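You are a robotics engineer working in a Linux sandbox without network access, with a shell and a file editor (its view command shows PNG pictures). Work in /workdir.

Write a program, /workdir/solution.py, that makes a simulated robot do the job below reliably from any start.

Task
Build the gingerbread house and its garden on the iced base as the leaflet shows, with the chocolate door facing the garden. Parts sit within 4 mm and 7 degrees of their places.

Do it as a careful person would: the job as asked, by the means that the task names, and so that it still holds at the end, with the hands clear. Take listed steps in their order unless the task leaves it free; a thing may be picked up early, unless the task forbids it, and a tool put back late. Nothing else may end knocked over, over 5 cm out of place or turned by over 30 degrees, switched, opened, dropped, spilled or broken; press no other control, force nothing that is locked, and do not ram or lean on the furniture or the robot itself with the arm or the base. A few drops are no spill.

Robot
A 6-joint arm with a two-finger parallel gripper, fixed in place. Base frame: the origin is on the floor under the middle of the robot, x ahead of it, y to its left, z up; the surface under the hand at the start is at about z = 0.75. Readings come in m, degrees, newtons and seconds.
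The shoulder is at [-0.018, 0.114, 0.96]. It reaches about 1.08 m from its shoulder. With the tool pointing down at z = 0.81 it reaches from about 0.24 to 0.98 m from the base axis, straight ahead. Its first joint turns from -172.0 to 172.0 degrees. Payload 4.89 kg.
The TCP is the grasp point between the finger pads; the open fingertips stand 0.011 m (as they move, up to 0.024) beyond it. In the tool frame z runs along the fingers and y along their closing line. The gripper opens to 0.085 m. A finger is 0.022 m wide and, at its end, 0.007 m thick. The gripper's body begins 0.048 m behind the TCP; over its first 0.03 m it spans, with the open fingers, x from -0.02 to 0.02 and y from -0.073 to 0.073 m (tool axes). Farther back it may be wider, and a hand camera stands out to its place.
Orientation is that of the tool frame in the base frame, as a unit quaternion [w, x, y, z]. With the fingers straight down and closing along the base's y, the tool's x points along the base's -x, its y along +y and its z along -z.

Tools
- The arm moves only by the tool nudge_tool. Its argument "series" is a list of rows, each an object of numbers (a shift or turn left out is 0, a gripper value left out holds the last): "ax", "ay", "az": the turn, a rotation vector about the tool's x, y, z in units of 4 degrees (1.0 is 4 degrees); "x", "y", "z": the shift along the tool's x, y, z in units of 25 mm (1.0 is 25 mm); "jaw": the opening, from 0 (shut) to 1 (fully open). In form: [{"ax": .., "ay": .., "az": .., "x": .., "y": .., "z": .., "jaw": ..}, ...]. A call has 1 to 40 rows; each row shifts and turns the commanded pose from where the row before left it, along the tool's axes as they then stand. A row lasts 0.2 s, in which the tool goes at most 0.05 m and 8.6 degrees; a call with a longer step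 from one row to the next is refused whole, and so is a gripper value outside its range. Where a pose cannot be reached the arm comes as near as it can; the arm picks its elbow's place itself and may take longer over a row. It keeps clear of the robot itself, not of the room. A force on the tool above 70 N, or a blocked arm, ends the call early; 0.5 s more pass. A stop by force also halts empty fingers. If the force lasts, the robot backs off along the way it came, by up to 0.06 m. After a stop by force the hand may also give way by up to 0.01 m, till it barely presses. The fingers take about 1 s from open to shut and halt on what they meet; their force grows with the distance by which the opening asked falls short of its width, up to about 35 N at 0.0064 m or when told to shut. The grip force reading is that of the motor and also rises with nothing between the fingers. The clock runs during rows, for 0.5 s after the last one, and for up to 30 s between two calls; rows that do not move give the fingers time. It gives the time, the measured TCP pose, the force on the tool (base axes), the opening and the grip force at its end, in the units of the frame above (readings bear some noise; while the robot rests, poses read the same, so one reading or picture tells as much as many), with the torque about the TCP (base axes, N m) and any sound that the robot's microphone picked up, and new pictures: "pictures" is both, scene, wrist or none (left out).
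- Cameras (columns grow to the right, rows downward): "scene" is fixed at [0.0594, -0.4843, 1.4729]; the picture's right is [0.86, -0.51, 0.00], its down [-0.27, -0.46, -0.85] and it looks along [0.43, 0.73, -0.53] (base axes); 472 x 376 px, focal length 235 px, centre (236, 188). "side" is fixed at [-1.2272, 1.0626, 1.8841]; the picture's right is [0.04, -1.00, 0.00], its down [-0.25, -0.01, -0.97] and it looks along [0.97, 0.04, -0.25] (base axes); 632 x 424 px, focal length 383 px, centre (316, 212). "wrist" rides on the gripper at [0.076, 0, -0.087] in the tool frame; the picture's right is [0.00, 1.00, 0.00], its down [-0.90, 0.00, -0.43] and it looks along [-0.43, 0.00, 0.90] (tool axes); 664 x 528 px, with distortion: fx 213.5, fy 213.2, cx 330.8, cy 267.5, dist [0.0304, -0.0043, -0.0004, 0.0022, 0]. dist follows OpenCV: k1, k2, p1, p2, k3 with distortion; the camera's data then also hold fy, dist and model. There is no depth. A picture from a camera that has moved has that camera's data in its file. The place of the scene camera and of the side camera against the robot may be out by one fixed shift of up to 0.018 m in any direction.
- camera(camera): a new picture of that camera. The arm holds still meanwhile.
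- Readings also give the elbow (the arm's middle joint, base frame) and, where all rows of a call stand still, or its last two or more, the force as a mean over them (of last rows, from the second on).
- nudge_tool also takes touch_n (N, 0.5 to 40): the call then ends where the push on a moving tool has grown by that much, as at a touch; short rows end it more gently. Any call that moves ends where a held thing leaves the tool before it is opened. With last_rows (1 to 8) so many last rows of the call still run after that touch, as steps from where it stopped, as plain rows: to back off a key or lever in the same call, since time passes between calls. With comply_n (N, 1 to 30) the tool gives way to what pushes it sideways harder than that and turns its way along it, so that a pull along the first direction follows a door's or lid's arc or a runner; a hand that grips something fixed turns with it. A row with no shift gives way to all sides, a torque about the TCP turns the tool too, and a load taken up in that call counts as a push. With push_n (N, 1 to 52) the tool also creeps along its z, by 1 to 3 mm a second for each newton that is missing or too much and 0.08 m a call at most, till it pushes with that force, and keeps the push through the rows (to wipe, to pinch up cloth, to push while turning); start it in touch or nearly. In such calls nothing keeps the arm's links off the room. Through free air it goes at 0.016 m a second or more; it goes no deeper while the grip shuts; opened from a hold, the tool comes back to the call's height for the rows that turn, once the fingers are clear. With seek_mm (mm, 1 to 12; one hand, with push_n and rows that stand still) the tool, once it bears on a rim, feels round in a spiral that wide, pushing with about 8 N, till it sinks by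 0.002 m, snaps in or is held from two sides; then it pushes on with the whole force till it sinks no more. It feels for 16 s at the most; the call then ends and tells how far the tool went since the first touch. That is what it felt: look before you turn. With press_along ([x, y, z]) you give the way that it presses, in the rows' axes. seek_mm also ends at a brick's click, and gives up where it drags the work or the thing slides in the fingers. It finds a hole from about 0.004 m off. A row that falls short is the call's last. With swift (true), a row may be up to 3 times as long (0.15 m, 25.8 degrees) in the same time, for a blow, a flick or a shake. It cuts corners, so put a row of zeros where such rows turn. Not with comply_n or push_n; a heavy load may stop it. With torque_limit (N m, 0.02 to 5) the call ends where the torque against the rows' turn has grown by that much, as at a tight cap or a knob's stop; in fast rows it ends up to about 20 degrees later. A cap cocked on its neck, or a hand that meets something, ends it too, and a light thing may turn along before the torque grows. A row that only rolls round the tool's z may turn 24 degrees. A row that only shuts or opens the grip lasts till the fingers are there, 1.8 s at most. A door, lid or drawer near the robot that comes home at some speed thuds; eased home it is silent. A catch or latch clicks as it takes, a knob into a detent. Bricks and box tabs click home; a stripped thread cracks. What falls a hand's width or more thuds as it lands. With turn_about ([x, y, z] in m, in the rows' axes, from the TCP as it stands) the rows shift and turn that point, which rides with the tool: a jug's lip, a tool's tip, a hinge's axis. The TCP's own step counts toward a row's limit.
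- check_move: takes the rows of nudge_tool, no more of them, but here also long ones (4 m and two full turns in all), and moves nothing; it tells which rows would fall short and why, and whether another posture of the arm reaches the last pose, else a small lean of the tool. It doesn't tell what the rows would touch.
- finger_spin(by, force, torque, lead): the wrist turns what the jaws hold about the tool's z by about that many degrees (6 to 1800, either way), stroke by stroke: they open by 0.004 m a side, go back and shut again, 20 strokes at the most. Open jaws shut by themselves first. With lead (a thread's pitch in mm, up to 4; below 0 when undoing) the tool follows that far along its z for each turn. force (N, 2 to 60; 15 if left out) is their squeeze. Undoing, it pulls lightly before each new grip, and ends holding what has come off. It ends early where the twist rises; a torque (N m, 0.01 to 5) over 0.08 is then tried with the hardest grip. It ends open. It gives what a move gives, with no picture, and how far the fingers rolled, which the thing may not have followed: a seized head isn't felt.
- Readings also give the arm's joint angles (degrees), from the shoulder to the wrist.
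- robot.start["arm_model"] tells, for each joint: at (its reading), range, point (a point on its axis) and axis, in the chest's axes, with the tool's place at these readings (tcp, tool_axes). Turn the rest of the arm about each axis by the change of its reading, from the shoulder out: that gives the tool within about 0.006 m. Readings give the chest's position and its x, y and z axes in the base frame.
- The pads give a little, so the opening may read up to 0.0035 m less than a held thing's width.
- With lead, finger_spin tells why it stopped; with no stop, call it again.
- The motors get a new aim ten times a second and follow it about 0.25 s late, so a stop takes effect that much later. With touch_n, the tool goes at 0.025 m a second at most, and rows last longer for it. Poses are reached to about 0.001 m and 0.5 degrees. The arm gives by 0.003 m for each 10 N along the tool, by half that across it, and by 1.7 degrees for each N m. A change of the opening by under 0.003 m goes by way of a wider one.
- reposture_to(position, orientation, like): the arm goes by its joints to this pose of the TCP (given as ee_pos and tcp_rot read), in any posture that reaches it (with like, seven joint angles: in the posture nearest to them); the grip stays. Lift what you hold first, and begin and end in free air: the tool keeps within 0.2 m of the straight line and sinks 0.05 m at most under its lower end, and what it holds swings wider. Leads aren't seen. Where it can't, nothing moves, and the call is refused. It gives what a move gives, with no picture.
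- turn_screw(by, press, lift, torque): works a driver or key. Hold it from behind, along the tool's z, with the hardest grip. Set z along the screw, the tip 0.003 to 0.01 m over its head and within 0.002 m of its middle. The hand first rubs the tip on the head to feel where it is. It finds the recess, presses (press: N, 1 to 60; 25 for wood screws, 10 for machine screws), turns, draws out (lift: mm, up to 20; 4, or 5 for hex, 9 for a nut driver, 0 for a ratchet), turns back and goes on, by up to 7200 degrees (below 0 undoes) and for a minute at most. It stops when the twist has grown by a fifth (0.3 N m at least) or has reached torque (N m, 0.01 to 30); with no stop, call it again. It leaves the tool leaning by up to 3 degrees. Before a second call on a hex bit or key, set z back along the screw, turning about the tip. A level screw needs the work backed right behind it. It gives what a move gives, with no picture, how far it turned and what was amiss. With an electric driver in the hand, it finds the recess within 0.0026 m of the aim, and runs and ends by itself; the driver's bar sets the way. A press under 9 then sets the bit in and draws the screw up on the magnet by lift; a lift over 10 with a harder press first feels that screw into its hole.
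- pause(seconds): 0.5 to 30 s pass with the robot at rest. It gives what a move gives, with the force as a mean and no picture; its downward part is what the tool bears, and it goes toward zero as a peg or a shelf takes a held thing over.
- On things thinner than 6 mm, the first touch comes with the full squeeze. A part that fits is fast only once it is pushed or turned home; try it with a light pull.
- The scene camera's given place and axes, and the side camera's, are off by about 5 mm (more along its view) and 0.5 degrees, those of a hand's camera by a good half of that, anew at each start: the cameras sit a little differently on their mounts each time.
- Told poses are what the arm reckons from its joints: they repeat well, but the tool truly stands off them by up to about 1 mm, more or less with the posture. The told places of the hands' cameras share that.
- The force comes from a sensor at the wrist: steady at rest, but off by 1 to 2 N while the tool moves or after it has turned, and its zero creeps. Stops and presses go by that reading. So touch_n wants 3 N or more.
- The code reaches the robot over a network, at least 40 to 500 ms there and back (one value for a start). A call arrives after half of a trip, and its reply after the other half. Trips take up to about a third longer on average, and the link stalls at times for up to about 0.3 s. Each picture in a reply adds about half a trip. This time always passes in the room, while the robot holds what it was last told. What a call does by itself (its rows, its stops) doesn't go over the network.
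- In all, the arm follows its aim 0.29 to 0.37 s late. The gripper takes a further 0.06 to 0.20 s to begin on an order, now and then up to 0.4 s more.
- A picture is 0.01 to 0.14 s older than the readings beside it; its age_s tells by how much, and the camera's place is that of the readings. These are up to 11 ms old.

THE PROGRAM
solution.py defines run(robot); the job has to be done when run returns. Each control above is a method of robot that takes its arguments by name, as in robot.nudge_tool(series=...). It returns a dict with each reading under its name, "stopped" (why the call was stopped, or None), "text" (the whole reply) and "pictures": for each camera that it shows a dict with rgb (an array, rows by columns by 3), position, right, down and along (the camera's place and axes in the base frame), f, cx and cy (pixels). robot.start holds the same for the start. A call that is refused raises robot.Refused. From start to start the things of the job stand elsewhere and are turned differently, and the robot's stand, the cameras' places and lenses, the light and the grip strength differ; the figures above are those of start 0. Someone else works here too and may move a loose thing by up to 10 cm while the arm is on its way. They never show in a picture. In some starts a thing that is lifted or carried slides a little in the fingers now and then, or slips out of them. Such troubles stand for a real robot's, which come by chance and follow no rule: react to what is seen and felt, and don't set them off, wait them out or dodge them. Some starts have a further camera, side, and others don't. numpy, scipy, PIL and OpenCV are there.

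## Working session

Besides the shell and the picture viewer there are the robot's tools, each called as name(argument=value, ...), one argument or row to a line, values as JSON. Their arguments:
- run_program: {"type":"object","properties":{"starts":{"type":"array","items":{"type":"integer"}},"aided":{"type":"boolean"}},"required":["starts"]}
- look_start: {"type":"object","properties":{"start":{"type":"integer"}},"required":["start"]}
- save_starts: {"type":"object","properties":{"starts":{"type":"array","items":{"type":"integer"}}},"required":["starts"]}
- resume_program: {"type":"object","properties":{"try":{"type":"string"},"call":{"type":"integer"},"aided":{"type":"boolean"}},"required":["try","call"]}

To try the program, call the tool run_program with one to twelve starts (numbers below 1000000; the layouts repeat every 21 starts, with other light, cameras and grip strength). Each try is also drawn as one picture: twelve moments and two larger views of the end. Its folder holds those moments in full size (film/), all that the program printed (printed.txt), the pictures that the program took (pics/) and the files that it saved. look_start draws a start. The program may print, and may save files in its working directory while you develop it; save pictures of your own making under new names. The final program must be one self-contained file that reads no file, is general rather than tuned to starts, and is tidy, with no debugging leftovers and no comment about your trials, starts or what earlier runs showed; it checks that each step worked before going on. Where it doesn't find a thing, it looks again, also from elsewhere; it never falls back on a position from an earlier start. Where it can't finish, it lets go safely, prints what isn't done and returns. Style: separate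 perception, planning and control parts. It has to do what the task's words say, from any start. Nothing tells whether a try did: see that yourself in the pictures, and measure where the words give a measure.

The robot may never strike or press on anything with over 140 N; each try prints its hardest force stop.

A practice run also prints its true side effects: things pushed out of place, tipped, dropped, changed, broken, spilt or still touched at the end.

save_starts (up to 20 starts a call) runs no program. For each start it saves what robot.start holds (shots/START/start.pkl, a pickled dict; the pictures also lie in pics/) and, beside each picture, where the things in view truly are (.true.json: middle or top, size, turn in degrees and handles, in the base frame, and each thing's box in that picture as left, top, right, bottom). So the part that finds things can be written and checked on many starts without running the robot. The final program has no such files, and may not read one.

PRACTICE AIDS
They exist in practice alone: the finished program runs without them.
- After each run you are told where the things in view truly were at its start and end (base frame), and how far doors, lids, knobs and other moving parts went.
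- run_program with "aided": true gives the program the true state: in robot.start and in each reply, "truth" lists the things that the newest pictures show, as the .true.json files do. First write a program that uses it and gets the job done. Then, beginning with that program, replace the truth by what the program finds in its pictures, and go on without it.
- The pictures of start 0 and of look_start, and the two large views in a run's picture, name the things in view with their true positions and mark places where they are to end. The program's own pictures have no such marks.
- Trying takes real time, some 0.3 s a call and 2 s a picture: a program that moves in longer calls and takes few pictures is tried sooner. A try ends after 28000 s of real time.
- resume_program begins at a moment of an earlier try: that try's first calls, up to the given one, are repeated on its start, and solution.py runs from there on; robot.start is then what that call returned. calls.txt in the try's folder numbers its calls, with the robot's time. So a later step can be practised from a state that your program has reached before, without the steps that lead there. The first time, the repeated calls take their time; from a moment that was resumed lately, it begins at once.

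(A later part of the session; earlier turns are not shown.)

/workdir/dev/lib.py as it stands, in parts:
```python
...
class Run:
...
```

```bash
cd /workdir; cat src/60_job.py src/90_debug.py; cat dev/build.sh dev/sum.sh dev/lib.py
```

```text
# ============================================================================================= job

NUDGES = [(0, 0), (0.6, 0), (-0.6, 0), (0, 0.5), (0, -0.5), (1.2, 0), (-1.2, 0)]     # along and across, in millimetres
SWEEP = [(0.2, -0.11), (0.17, 0.08), (0.02, -0.15), (-0.22, -0.11), (-0.22, 0.08), (0.32, -0.13), (0, 0.1), (-0.36, -0.05)]


@dataclass
class Hold:
    """The part in the hand.  Its `pose` stays the one that it was taken from."""
    part: Part
    grip: Grip
    held: np.ndarray     # its pose in the tool frame
    tracing: Tracing
    slid: bool = False


class Job:
    def __init__(self, robot):
        self.arm, self.parts = Arm(robot), leaflet()
        self.base, self.hold, self.door_found = np.eye(4), None, False

    def things(self, *but):
        but = [*but, self.hold and self.hold.part]
        return [(BASE, self.base), (FIXTURES, np.eye(4)),
                *[(part.kind.shape, part.pose) for part in self.parts if not part.missing and part not in but]]

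    def planner(self, *but):
        return Planner(self.arm.kinematics, self.arm.rig.kit, self.things(*but))

    def travel(self, goal, opening=None, look=True):
        """Goes past everything to the goal, and takes a picture there."""
        arm, hold = self.arm, self.hold
        load = hold and apply(hold.held, hold.part.kind.shape.skin)
        for _ in range(3):
            route = self.planner().route(arm.pose, goal, round(max(arm.opening, opening or 0), 3), load)
            if arm.move(*route, stride=0.025 if hold else 0.045, opening=opening, look=look):
                return arm.shot() if look else None
            if not (hold and arm.lost):
                break
            self.feel()
        raise Trouble("the arm was stopped on its way")

    def look(self, view):
        return self.travel(self.planner().viewpoint(view), 0.04)

    # ------------------------------------------------------------------------------------- finding

    def find_base(self):
        """Finds the iced base and calibrates the camera on it."""
        arm = self.arm
        sweep = [hand(*apply(turn(z=way), [reach, 0, BASE_HEIGHT + 0.3]), way, 15)
                 for reach in (0.48, 0.38) for way in (25, -15, 60)]
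        for view in [None, *sweep]:
            if view is not None:
                arm.move(inv(arm.rig.kit) @ view, look=True)
            base, score = spot_base(arm.shot())
            note("spot", score)
            if score < 0.65:
                continue
            arm.rig.kit = arm.rig.kit @ base
            arm.move(raised(hand(0, 0.02, 0, 90, -15), arm.pose[2, 3]), hand(0, 0.02, 0.2, 90, -15), look=True)
            base, score = spot_base(arm.shot())
            note("spot", score)
            if score < 0.75:
                continue
            arm.rig.kit = arm.rig.kit @ base
            shots = []
            for close in (hand(0.05, -0.01, 0.11, 0, -10), hand(0, 0.04, 0.08, 90, -20), hand(0, -0.02, 0.12, 90, 20),
                          hand(-0.05, -0.01, 0.11, 180, -10)):
                arm.move(close, look=True)
                shots.append(arm.shot())
            rig, share = calibrate(shots, arm.rig)
            note("calibrate", six(rig.kit), six(inv(CAMERA_MOUNT) @ rig.mount), rig.gain, share)
            if share > 0.7:
                arm.rig = rig
                return
            arm.move(hand(0, 0, 0.3, 90))
        raise Hopeless("the iced base was not found")

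    def search(self, part):
        """Looks for a missing part: first where it was last, then all over the board."""
        kind, rejected = part.kind, []
        height = max(0.09, kind.shape.size + 0.01)
        for x, y in [part.pose[:2, 3], *SWEEP] * 2:
            wide = self.look(hand(x, y + 0.02, max(height, 0.14), 90))
            for middle in spot_part(wide, kind, self.things()):
                if sum(np.linalg.norm(middle - place) < 0.02 for place in rejected) >= 2:
                    continue
                views = [(-0.05, 0.04, -10), (0.05, 0.04, -10), (0, -0.05, 5)][:2 + (kind is not POP or bool(rejected))]
                shots = [self.look(hand(middle[0] + dx, middle[1] + dy, height, 90, lean)) for dx, dy, lean in views]
                pose, support = locate_part([wide, *shots], kind, middle, self.things())
                note("search", kind.name, middle * 1000, six(pose), support)
                if support > 0.5:
                    part.pose, part.missing = pose, False
                    self.door_found &= kind is not GABLE
                    return
                rejected.append(middle)
        raise Hopeless("it was not found")

    def find_door(self, front):
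        """Makes `front`, the gable for the garden's side, the one with the door, and its -y face the door's."""
        gables = [part for part in self.parts if part.kind is GABLE and not part.missing and stands(part.pose)]
        for back in (0.0, 0.03):
            for half, gable in product((180, 0), gables):
                pose = gable.pose @ turn(z=half)
                along = min((0, 180), key=lambda way: abs(wrap(bearing(pose[:3, 0]) + way - 90)))
                view = pose @ shift(y=-0.07) @ turn(z=along) @ hand(-0.035 - back, 0, 0.135, 0, 35)
                strength = door_strength(self.look(view), pose, self.things(gable))
                note("door", strength)
                if strength > 0.5:
                    gable.pose, front.pose = front.pose, pose
                    self.door_found = True
                    return
        raise Hopeless("its door was not found")

    # ------------------------------------------------------------------------------------ one part

    def approach(self, part):
        """Hovers over the part till it is seen right under the hand; gives the plan for taking it."""
        kind = part.kind
        for _ in range(4):
            plan = self.planner(part).take(part)
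            shot = self.travel(withdrawn(part.pose @ plan.grip.tool, 0.045), plan.opening)
            pose, support = confirm(shot, kind, part.pose, self.things(part))
            note("fit", kind.name, six(pose), six(inv(part.pose) @ pose), support, "grip", kind.grips.index(plan.grip), plan.opening, plan.cost, None if plan.rest is None else six(plan.rest))
            if support < 0.55:
                break
            (distance, angle), part.pose = apart(pose, part.pose), pose
            if distance < 4 * MM and angle < 6:
                return plan
        part.missing = True
        raise Trouble("it is not where it was")

    def pick(self, part, plan):
        arm, kind, grasp = self.arm, part.kind, part.pose @ plan.grip.tool
        arm.move(withdrawn(grasp, 38 * MM))
        arm.move(grasp, stride=0.005, touch_n=4)
        if apart(arm.pose, grasp)[0] > 3 * MM or not arm.squeeze(plan.grip.pinch):
            part.failed.append(plan.grip)
            arm.grip(plan.opening)
            arm.move(withdrawn(grasp, 0.045), stride=0.012)
            raise Trouble("the fingers did not get hold of it")
        shot = arm.shot()
        off = inv(shot.tool) @ grasp
        held = step([off[0, 3] / MM, 0, off[2, 3] / MM, 0, rotvec(off)[1], 0]) @ inv(plan.grip.tool)
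        self.hold = Hold(part, plan.grip, held, trace_held(shot, kind, held))
        up = part.pose[:3, 2] if part.pose[2, 2] > 0.7 else np.array([0, 0, 1])
        arm.move(shift(*up * 15 * MM) @ grasp, stride=0.005, look=True)
        self.feel()

    def feel(self):
        """Checks that the carried part is still in the fingers, and follows it where it has slid."""
        arm, hold, kind = self.arm, self.hold, self.hold.part.kind
        held, support = follow_held(arm.shot(), kind, hold.tracing, hold.held, self.things())
        if arm.lost and (kind is not POP or support < 0.35):
            raise Slipped("it slipped out of the fingers")
        arm.lost = False
        if support < 0.35:
            hold.slid = True
            raise Trouble("it is not seen in the fingers as it was")
        hold.held, hold.slid = held, hold.slid or held is not hold.held

    def place(self, part):
        """Sets the carried part into its place, feeling about for it if it does not go in at once."""
        arm, hold, kind = self.arm, self.hold, part.kind
        seats = [self.base @ seat for seat in part.seats]
        seat = inv(self.base) @ self.planner().seat(seats, hold.held, hold.grip.pinch.opening(7))
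        above = lambda height: self.base @ seat @ shift(z=(kind.lead_in + height) * MM) @ inv(hold.held)
        self.travel(shift(z=10 * MM) @ above(5), look=False)
        while part.tries < 2 * len(NUDGES):
            arm.move(above(5), stride=0.01, look=True)
            self.feel()
            if hold.slid and kind in PLATES:
                raise Trouble("it slid in the fingers")
            shot = arm.shot()
            base, count = register(shot, self.base, things=[*self.things()[1:], (kind.shape, shot.tool @ hold.held)])
            note("   register", six(base), count)
            way = -(base @ seat)[:3, 2]
            aim = base @ seat @ shift(*np.array([*NUDGES[part.tries % len(NUDGES)], kind.lead_in + 2.5]) * MM)
            part.tries += 1
            arm.align(aim @ inv(hold.held), apply(hold.held, kind.feet), way)
            arm.advance(way * (kind.lead_in + 2.2) * MM, stride=0.0015 if kind.lead_in < 20 else 0.003, touch_n=5, look=True)
            self.feel()
            errors = apply(inv(base @ seat) @ arm.pose @ hold.held, kind.feet) - kind.feet
            note("   seated", six(inv(base @ seat) @ arm.pose @ hold.held), errors.ravel() * 1000)
            if errors[:, 2].max() < 2.5 * MM and np.abs(errors).max() < 3 * MM:
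                return self.let_go(base @ seat)
        raise Hopeless("it does not go into its place")

    def let_go(self, pose):
        """Opens the fingers on the carried part, which is at this pose, and leaves it."""
        hold, self.hold = self.hold, None
        hold.part.pose = pose
        self.arm.grip(hold.grip.pinch.opening(7))
        self.arm.move(withdrawn(self.arm.pose, 0.045), stride=0.012, look=True)

    def set_down(self, pose):
        """Lowers the carried part gently till it rests at this pose, and lets go."""
        arm, hold, down = self.arm, self.hold, np.array([0, 0, -1])
        self.travel(shift(z=0.02) @ pose @ inv(hold.held))
        self.feel()
        for across in (0, 0.6, -0.6):
            aim = pose @ shift(y=across * MM) @ inv(hold.held)
            arm.align(shift(z=0.015) @ aim, apply(hold.held, hold.part.kind.feet), down)
            arm.advance(0.015 * down, stride=0.002, touch_n=3)
            if arm.pose[2, 3] - aim[2, 3] < 3 * MM:
                break
        self.let_go(pose)

    def free_hand(self):
        """Puts the carried part back where it was taken from.  If it has gone, it is to be searched for."""
        arm, hold = self.arm, self.hold
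        try:
            if not arm.lost:
                arm.advance([0, 0, 0.02], stride=0.005)
                return self.set_down(hold.part.pose)
        except Trouble as trouble:
            note("trouble again:", trouble)
            if not arm.lost:
                arm.advance([0, 0, max(BOARD - apply(arm.pose @ hold.held, hold.part.kind.shape.skin)[:, 2].min(), -0.2)],
                            stride=0.004, touch_n=3)
        hold.part.missing = True
        self.let_go(arm.pose @ hold.held)
        arm.move(raised(arm.pose, 0.15))

    def inspect(self, part, shot):
        """Whether the shot shows the part in its place; if not, it counts as missing."""
        kind = part.kind
        for scale in (1, 3):
            slack = scale * np.array([0.7, 0.7, 0.7, *[0.01 if kind is POP else 0.7] * 3])
            pose, support = fit([shot], BALL if kind is POP else kind, part.pose, slack, self.things(part))
            distance, angle = apart(pose @ kind.shape.middle, part.pose @ kind.shape.middle)
            note("   inspect", six(inv(part.pose) @ pose), distance * 1000, support)
            if support > 0.6:
                return distance < (5 if kind is POP else 3.5) * MM and angle < 6
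        return False

    def install(self, part):
        """Gets one part into its place, from wherever it is or comes to be."""
        for _ in range(14):
            try:
                if part.missing:
                    self.search(part)
                if len(part.seats) == 1 and not self.door_found and stands(part.pose):
                    self.find_door(part)
                plan = self.approach(part)
                self.pick(part, plan)
                if plan.rest is not None:
                    self.set_down(plan.rest)
                    continue
                self.place(part)
                part.seated = self.inspect(part, self.arm.shot())
                if part.seated:
                    return
                part.missing = True
            except Trouble as trouble:
                note("trouble:", trouble)
                if self.hold:
                    self.free_hand()
        raise Hopeless("it would not go into its place")

    def build(self):
        self.find_base()
        for part in self.parts:
            if part.missing:
                self.search(part)
        for part in self.parts:
            note("=====", part.kind.name)
            self.install(part)
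        self.look(hand(0, -0.1, 0.17, 90, 10))


def run(robot):
    job = Job(robot)
    try:
        job.build()
    except (Trouble, Hopeless) as trouble:
        note("TROUBLE", trouble)
        print("Not done:", trouble)


# ---- debug wrapper
import pickle as _pk, time as _tm, traceback as _tb, sys as _sys
np.set_printoptions(precision=2, suppress=True, floatmode='fixed', sign=' ', linewidth=200)
_LOG = open("log.txt", "w")
def note(*a):
    print(*[round(float(x), 3) if isinstance(x, float) else x for x in a], file=_LOG, flush=True)
def six(T): return np.r_[T[:3, 3] * 1000, rotvec(T)]
class _Spy:
    def __init__(s, robot):
        s._r = robot; s.start = robot.start; s.Refused = robot.Refused; s.calls = []; s.n = 0; s.job = None
    def __getattr__(s, name):
        f = getattr(s._r, name)
        def g(**k):
            o = f(**k); s.n += 1
            if 'ee_pos' not in o: o = {**s.job.arm.reply, **o}
            d = {a: b for a, b in o.items() if a != 'pictures'}
            d['pictures'] = {c: {a: b for a, b in p.items() if a != 'rgb'} for c, p in (o.get('pictures') or {}).items()}
            for c, p in d['pictures'].items(): p['sum'] = int(np.asarray(o['pictures'][c]['rgb'], np.int64).sum())
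            d['call'] = name; d['args'] = k; d['n'] = s.n
            j = s.job; rig = j.arm.rig
            d['kit'] = rig.kit; d['mount'] = rig.mount; d['gain'] = rig.gain
            d['parts'] = [None if p.missing else p.pose for p in j.parts]; d['held'] = j.hold and j.hold.held; d['carried'] = j.parts.index(j.hold.part) if j.hold else None
            T = inv(rig.kit) @ reading_pose(o); where = f"{T[:3,3]*1000} h{heading_of(T):.0f} l{angle_between(T[:3,2],[0,0,-1]):.0f}"
            s.calls.append(d)
            extra = [l[:110] for l in o['text'].split('\n') if l.split(':')[0] not in ('time','ee_pos','tcp_rot','wrist_force','wrist_torque','width','gripper_force','joint angles','elbow','chest position','chest axes','pictures','mean force') and not l.startswith(('joints allow','truth'))]
            if name != 'check_move':
                note(f"  #{s.n} t{o.get('time')} {name[:1]}{len(k.get('series',[])) or ''} {where} F{o.get('wrist_force')} w{o.get('width')} g{o.get('gripper_force')}", 'PIC' if d['pictures'] else '', *[f'{a}={b}' for a, b in k.items() if a not in ('series','pictures','camera')], *extra)
            return o
        return g
_run = run
_init = Job.__init__
def _init2(self, robot):
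    robot.job = self; _init(self, robot)
Job.__init__ = _init2
def run(robot):
    spy = _Spy(robot); t = _tm.time()
    try: _run(spy)
    except Exception:
        note(_tb.format_exc()); raise
    finally:
        _pk.dump(spy.calls, open('calls.pkl', 'wb')); note('real time', _tm.time() - t, 'cpu', _tm.process_time(), _sys.version)
#!/bin/bash
# build.sh            debug build;  build.sh final;  build.sh exp FILE (FILE redefines run)
cd /workdir/src
if [ "$1" = final ]; then cat [1-8]*.py | grep -v '^ *note(' > ../solution.py
elif [ "$1" = exp ]; then cat [1-8]*.py $2 9*.py > ../solution.py
else cat [1-9]*.py > ../solution.py; fi
python3 -m py_compile ../solution.py
#!/bin/bash
# summary of logs: sum.sh RUN [START]
for d in /workdir/runs/$(printf %03d $1)_start${2:-*}; do echo "## $d"; grep -v '^  #' $d/log.txt | cut -c1-${W:-150}; done
import glob,pickle,json,os,sys,time
for _f in sorted(glob.glob('/workdir/src/[0-9]*.py')):
    if not _f.endswith('debug.py'): exec(compile(open(_f).read(),_f,'exec'))
np.set_printoptions(precision=2,suppress=True,floatmode='fixed',sign=' ',linewidth=180)
def six(T): return np.r_[T[:3,3]*1000,rotvec(T)]
def note(*a): print(*a)
def rundir(k,s='*'): return k if isinstance(k,str) else sorted(glob.glob('/workdir/runs/%03d_start%s'%(k,s)))[0]
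class Run:
    def __init__(s,k,start='*'):
        s.dir=rundir(k,start); s.calls={c['n']:c for c in pickle.load(open(s.dir+'/calls.pkl','rb'))}
        s.files=sorted(glob.glob(s.dir+'/pics/*_wrist.png')); s.pics=[n for n,c in s.calls.items() if 'wrist' in c['pictures']]
        s.map=dict(zip(s.pics[::-1],s.files[::-1]))
        s.rig=Rig(s.last['kit'],s.last['mount'],s.last.get('gain',np.ones(3)*1.1))
    def reply(s,n):
        c=dict(s.calls[n]); rgb=cv2.imread(s.map[n])[:,:,::-1]
        assert int(rgb.astype(np.int64).sum())==c['pictures']['wrist']['sum']
        c['pictures']={'wrist':dict(c['pictures']['wrist'],rgb=rgb)}; return c
    @property
    def last(s): return s.calls[max(s.calls)]
    @property
    def kit(s): return s.rig.kit
    def shot(s,n): return Shot(s.reply(n),s.rig)
def bgr(shot,gain=1.25): return np.ascontiguousarray(np.clip(shot.rgb[:,:,::-1]*gain,0,255).astype(np.uint8))
def sheet(ims,cols=3,out='/tmp/a.png',scale=1,labels=None):
    ims=[cv2.resize(i,None,fx=scale,fy=scale,interpolation=cv2.INTER_CUBIC if scale>=1 else cv2.INTER_AREA) for i in ims]
    h=max(i.shape[0] for i in ims); w=max(i.shape[1] for i in ims); W=np.zeros((-(-len(ims)//cols)*h,cols*w,3),np.uint8)
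    for k,i in enumerate(ims):
        if labels: cv2.putText(i,str(labels[k]),(4,16),0,0.55,(0,255,255),2)
        W[k//cols*h:k//cols*h+i.shape[0],k%cols*w:k%cols*w+i.shape[1]]=i
    cv2.imwrite(out,W)
def show(r,ns,cols=4,scale=0.75,box=(0,0,664,440),out='/tmp/a.png'):
    r=r if isinstance(r,Run) else Run(r); sheet([bgr(r.shot(n))[box[1]:box[3],box[0]:box[2]] for n in ns],cols,out,scale,ns)
def overlay(shot,things,box=None,scale=3,others=(),gain=1.4):
    box=box or (0,0,664,528); im=cv2.resize(bgr(shot,gain)[box[1]:box[3],box[0]:box[2]],None,fx=scale,fy=scale,interpolation=cv2.INTER_CUBIC)
    for shape,at in things:
        P,_,N,rim=shape.contours(apply(inv(at),shot.eye)); seen=shot.sees(apply(at,P+N*0.0003),list(things)+list(others))
        if seen.any():
            for u,k in zip((shot.project(apply(at,P[seen]))-box[:2]+0.5)*scale-0.5,rim[seen]): cv2.circle(im,tuple(np.round(u).astype(int)),1,(255,255,0) if k else (0,255,255),-1)
    return im
def rect(shot,at,xr,zr,res=0.00017,gain=1.6,y=0):
    import cam0
    class C:
        pic={'rgb':np.clip(shot.rgb,0,255).astype(np.uint8)}; proj=staticmethod(shot.project)
    return cam0.ortho(C,apply(at,[0,y,0]),at[:3,0],at[:3,2],xr,zr,res,gain)
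def start_shot(k):
    d=pickle.load(open(f'/workdir/shots/{k}/start.pkl','rb')); return Shot(d,Rig())
def truth(r,n):
    out=[]
    for t in r.calls[n].get('truth',[]):
        out.append((t['name'],np.round(apply(inv(r.kit),t['centre'])*1000,1),round(wrap(t['yaw']+45)),t['tilt']))
    return out
NAMES=['wall','wall','gable','gable','roof','roof','candy','tree','tree','pop','pop','fence','fence']
MID={'wall':36.5,'gable':50.5,'roof':14,'candy':0,'tree':41,'pop':-19,'fence':22.5}
def true_held(r,n):
    """truth of carried part: centre in tool frame minus believed, tilt"""
    c=r.calls[n]; i=c['carried']
    if i is None or not c.get('truth'): return None
    tool=inv(r.kit)@reading_pose(c); mid=apply(tool@c['held'],[0,0,MID[NAMES[i]]*MM])
    ts=[(np.linalg.norm(apply(inv(r.kit),t['centre'])-mid),t) for t in c['truth'] if NAMES[i] in t['name'] and 'leaflet' not in t['name']]
    if not ts: return None
    t=min(ts,key=lambda x:x[0])[1]
    return (apply(inv(tool),apply(inv(r.kit),t['centre']))-apply(inv(tool),mid))*1000,t['tilt'],round(wrap(t['yaw']+45))
def listing(k,st,a=0,b=9999,W=150,calls=True):
    r=Run(k,st); n=0
    for l in open(r.dir+'/log.txt'):
        l=l.rstrip()
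        if l.startswith('  #'):
            n=int(l.split()[0][1:])
            if not a<=n<=b: continue
            th=true_held(r,n) if n in r.pics else None
            if calls or th is not None: print(l[:W].replace('  ',' ').replace('  ',' '),'' if th is None else 'TRUE %s tilt %s yaw %s'%(np.round(th[0],1),th[1],th[2]))
        elif a<=n<=b: print(l[:W].replace('  ',' '))
def span(k,st,name):
    r=Run(k,st); n=0; out=[]; cur=None
    for l in open(r.dir+'/log.txt'):
        if l.startswith('  #'): n=int(l.split()[0][1:])
        if l.startswith('====='):
            if cur: out.append((cur,n)); cur=None
            if name in l: cur=n+1
    if cur: out.append((cur,n))
    return out
def jumps(k,st,tol=1.5):
    """truth entries that appear at a new place while not carried"""
    r=Run(k,st); known=[]
    for n,c in r.calls.items():
        if not c.get('truth') or not c['pictures']: continue
        tool=(inv(r.kit)@reading_pose(c))[:3,3]*1000
        for name,p,yaw,tilt in truth(r,n):
            if any(a==name and np.linalg.norm(p-q)<tol for a,q in known): continue
            new=sum(a==name for a,q in known)>=(2 if any(w in name for w in('wall','roof','tree','pop','fence')) else 1)
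            if c['carried'] is not None and NAMES[c['carried']] in name and np.linalg.norm(p-tool)<70: continue
            known.append((name,p))
            if new or 'pop' in name: print(f'  #{n} t{c["time"]}',name,p,yaw,tilt)
KINDS=[p.kind for p in leaflet()]
def things_at(r,n,shot=None):
    c=r.calls[n]; out=[(KINDS[i].shape,p) for i,p in enumerate(c['parts']) if p is not None and i!=c['carried']]
    if c['carried'] is not None and shot is not None: out.append((KINDS[c['carried']].shape,shot.tool@c['held']))
    return out
def before(k,st,word):
    """call numbers of the pictures that precede log lines with this word"""
    r=Run(k,st); n=0; out=[]
    for l in open(r.dir+'/log.txt'):
        if l.startswith('  #'):
            if 'PIC' in l: n=int(l.split()[0][1:])
        elif word in l: out.append(n)
    return out
def kin_of(r):
    """Kinematics from the layout's saved start (same arm for all)"""
    d=pickle.load(open('/workdir/shots/0/start.pkl','rb')); return Kinematics(d)
def holds_of(r):
    """(part index, tracing picture, first held, later pictures) for each hold of a run"""
    out=[]; prev=None
    for n,c in r.calls.items():
        i=c['carried']
        if i is not None and prev is None: out.append([i,max(m for m in r.pics if m<n),c['held'],[]])
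        if i is not None and n in r.pics: out[-1][3].append(n)
        prev=i
    return out
def true_move(r,n,i,held):
    c=r.calls[n]; tool=inv(r.kit)@reading_pose(c); mid=apply(tool@held,[0,0,MID[NAMES[i]]*MM])
    ts=[apply(inv(r.kit),t['centre']) for t in c.get('truth',[]) if NAMES[i] in t['name'] and 'leaflet' not in t['name']]
    if not ts: return np.full(3,np.nan)
    t=min(ts,key=lambda t:np.linalg.norm(t-mid)); return (apply(inv(tool),t)-apply(inv(tool),mid))*1000
```

```bash
cd /workdir/dev && tail -qn1 ../runs/025_start*/log.txt | cut -c1-70; cat > /tmp/t.py <<'E'
from lib import *
for st in (106,108,110):
    r=Run(25,st); out=[]
    for n,c in r.calls.items():
        s=c['args'].get('series',[])
        if s and all(set(x)=={'jaw'} for x in s) and 0.06<s[-1]['jaw']*0.085<0.072: out.append((n,round(s[-1]['jaw']*85,1),round(c['width']*1000,1),c['gripper_force']))
    print(st,out[:26])
E
python3 - < /tmp/t.py; cat exp_drop.py drop.sh
```

```text
real time 1254.559 cpu 114.437 3.13.15 (main, Aug  5 2026, 12:25:43) [
real time 938.635 cpu 73.363 3.13.15 (main, Aug  5 2026, 12:25:43) [GC
real time 1075.139 cpu 124.426 3.13.15 (main, Aug  5 2026, 12:25:43) [
real time 846.845 cpu 66.065 3.13.15 (main, Aug  5 2026, 12:25:43) [GC
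real time 640.686 cpu 98.559 3.13.15 (main, Aug  5 2026, 12:25:43) [GC
real time 1493.709 cpu 76.773 3.13.15 (main, Aug  5 2026, 12:25:43) [G
106 [(226, 70.5, 71.4, 2.9), (227, 70.1, 71.4, 2.7), (228, 69.7, 71.1, 4.2), (229, 69.3, 71.1, 3.5), (230, 68.9, 70.7, 4.1), (231, 68.5, 70.7, 4.1), (232, 68.5, 70.7, 4.6), (233, 68.5, 70.3, 4.9), (234, 68.5, 70.3, 5.0), (235, 68.5, 70.7, 4.1), (236, 68.5, 70.7, 4.3), (237, 68.5, 70.7, 5.5), (239, 68.5, 70.3, 5.1), (240, 68.5, 70.3, 5.5), (244, 68.5, 70.7, 4.5), (248, 68.5, 70.3, 6.0), (288, 70.5, 71.8, 2.4), (289, 70.1, 71.4, 2.3), (290, 69.7, 71.1, 3.3), (291, 69.3, 70.7, 4.3), (292, 68.9, 71.1, 3.6), (293, 68.5, 70.7, 4.1), (294, 68.5, 70.7, 4.9), (295, 68.5, 70.7, 4.8), (296, 68.5, 70.7, 4.8), (297, 68.5, 70.3, 5.1)]
108 [(136, 70.5, 70.4, 5.8), (137, 70.1, 71.3, 3.6), (138, 69.7, 71.3, 3.8), (139, 69.3, 70.7, 4.0), (140, 68.9, 70.4, 5.8), (141, 68.5, 70.0, 6.9), (145, 68.5, 70.4, 5.0), (146, 68.5, 70.0, 6.5), (147, 68.5, 70.4, 6.4), (148, 68.5, 70.7, 5.1), (149, 68.5, 70.0, 7.0), (164, 70.5, 71.3, 3.2), (165, 70.1, 70.4, 0.1), (171, 70.5, 70.4, 0.9), (177, 70.5, 70.7, 1.2), (178, 70.1, 70.4, 1.4), (184, 70.5, 70.7, 1.4), (185, 70.1, 70.7, 1.3), (186, 69.7, 70.4, 2.2), (193, 70.5, 70.4, 1.2), (200, 70.5, 70.7, 1.0), (201, 70.1, 70.7, 0.1), (202, 69.7, 70.0, 1.2), (208, 70.5, 71.3, 0.3), (209, 70.1, 70.4, 1.8), (215, 70.5, 70.4, 1.0)]
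110 [(30, 70.5, 71.2, 1.7), (31, 70.1, 70.8, 2.4), (32, 69.7, 70.8, 3.1), (33, 69.3, 70.8, 3.0), (34, 68.9, 70.8, 2.8), (35, 68.5, 70.0, 4.6), (36, 68.5, 70.4, 4.0), (37, 68.5, 70.4, 3.6), (38, 68.5, 70.0, 4.7), (39, 68.5, 70.4, 3.6), (40, 68.5, 70.4, 3.5), (41, 68.5, 70.4, 4.3), (42, 68.5, 70.4, 2.8), (49, 70.5, 71.2, 2.6), (50, 70.1, 70.8, 2.1), (51, 69.7, 70.8, 2.3), (52, 69.3, 70.4, 4.0), (53, 68.9, 70.8, 2.7), (54, 68.5, 70.0, 4.5), (55, 68.5, 70.4, 3.4), (61, 70.5, 70.4, 4.0), (62, 70.1, 70.8, 3.0), (63, 69.7, 70.8, 3.2), (64, 69.3, 70.8, 3.0), (65, 68.9, 70.8, 2.7), (66, 68.5, 70.0, 3.9)]

_ONLY, _DROP = __ONLY__, __DROP__
def run(robot):
    job = Job(robot); arm = job.arm
    rng = np.random.default_rng(int(np.asarray(robot.start['pictures']['wrist']['rgb'], np.int64).sum()))
    todo = set(_DROP); travel = job.travel
    def faulty(goal, opening=None, look=True):
        hold = job.hold
        if hold and job.parts.index(hold.part) in todo:
            todo.discard(job.parts.index(hold.part))
            route = job.planner().route(arm.pose, goal, round(arm.opening, 3), apply(hold.held, hold.part.kind.shape.skin))
            k = int(rng.integers(2, len(route) - 2)); nudge = arm.nudge
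            def opened(rows, **o):
                if len(rows) > 3: rows[max(0, len(rows) - 6)]['jaw'] = (hold.grip.pinch.width + 3.2) * MM / FULL_OPENING
                return nudge(rows, **o)
            if k > 5: arm.move(*route[:k - 3], stride=0.025)
            arm.nudge = opened; arm.move(*route[max(k - 3, 0) * (k > 5):k + 1], stride=0.025); arm.nudge = nudge
            note("DROPPED at", k, "of", len(route)); arm.lost = True; raise Slipped("dropped")
        return travel(goal, opening, look)
    job.travel = faulty
    job.find_base()
    for part in job.parts:
        if part.missing: job.search(part)
    for i in _ONLY:
        part = job.parts[i]; note("=====", part.kind.name)
        try: job.install(part)
        except (Trouble, Hopeless) as e:
            note("FAILED", e); print("failed", i, e)
            if job.hold: job.free_hand()
            if i < 6: break
    job.look(hand(0, -0.1, 0.17, 90, 10))
#!/bin/bash
sed "s/__ONLY__/$1/; s/__DROP__/$2/" /workdir/dev/exp_drop.py > /tmp/exp.py; /workdir/dev/build.sh exp /tmp/exp.py
```

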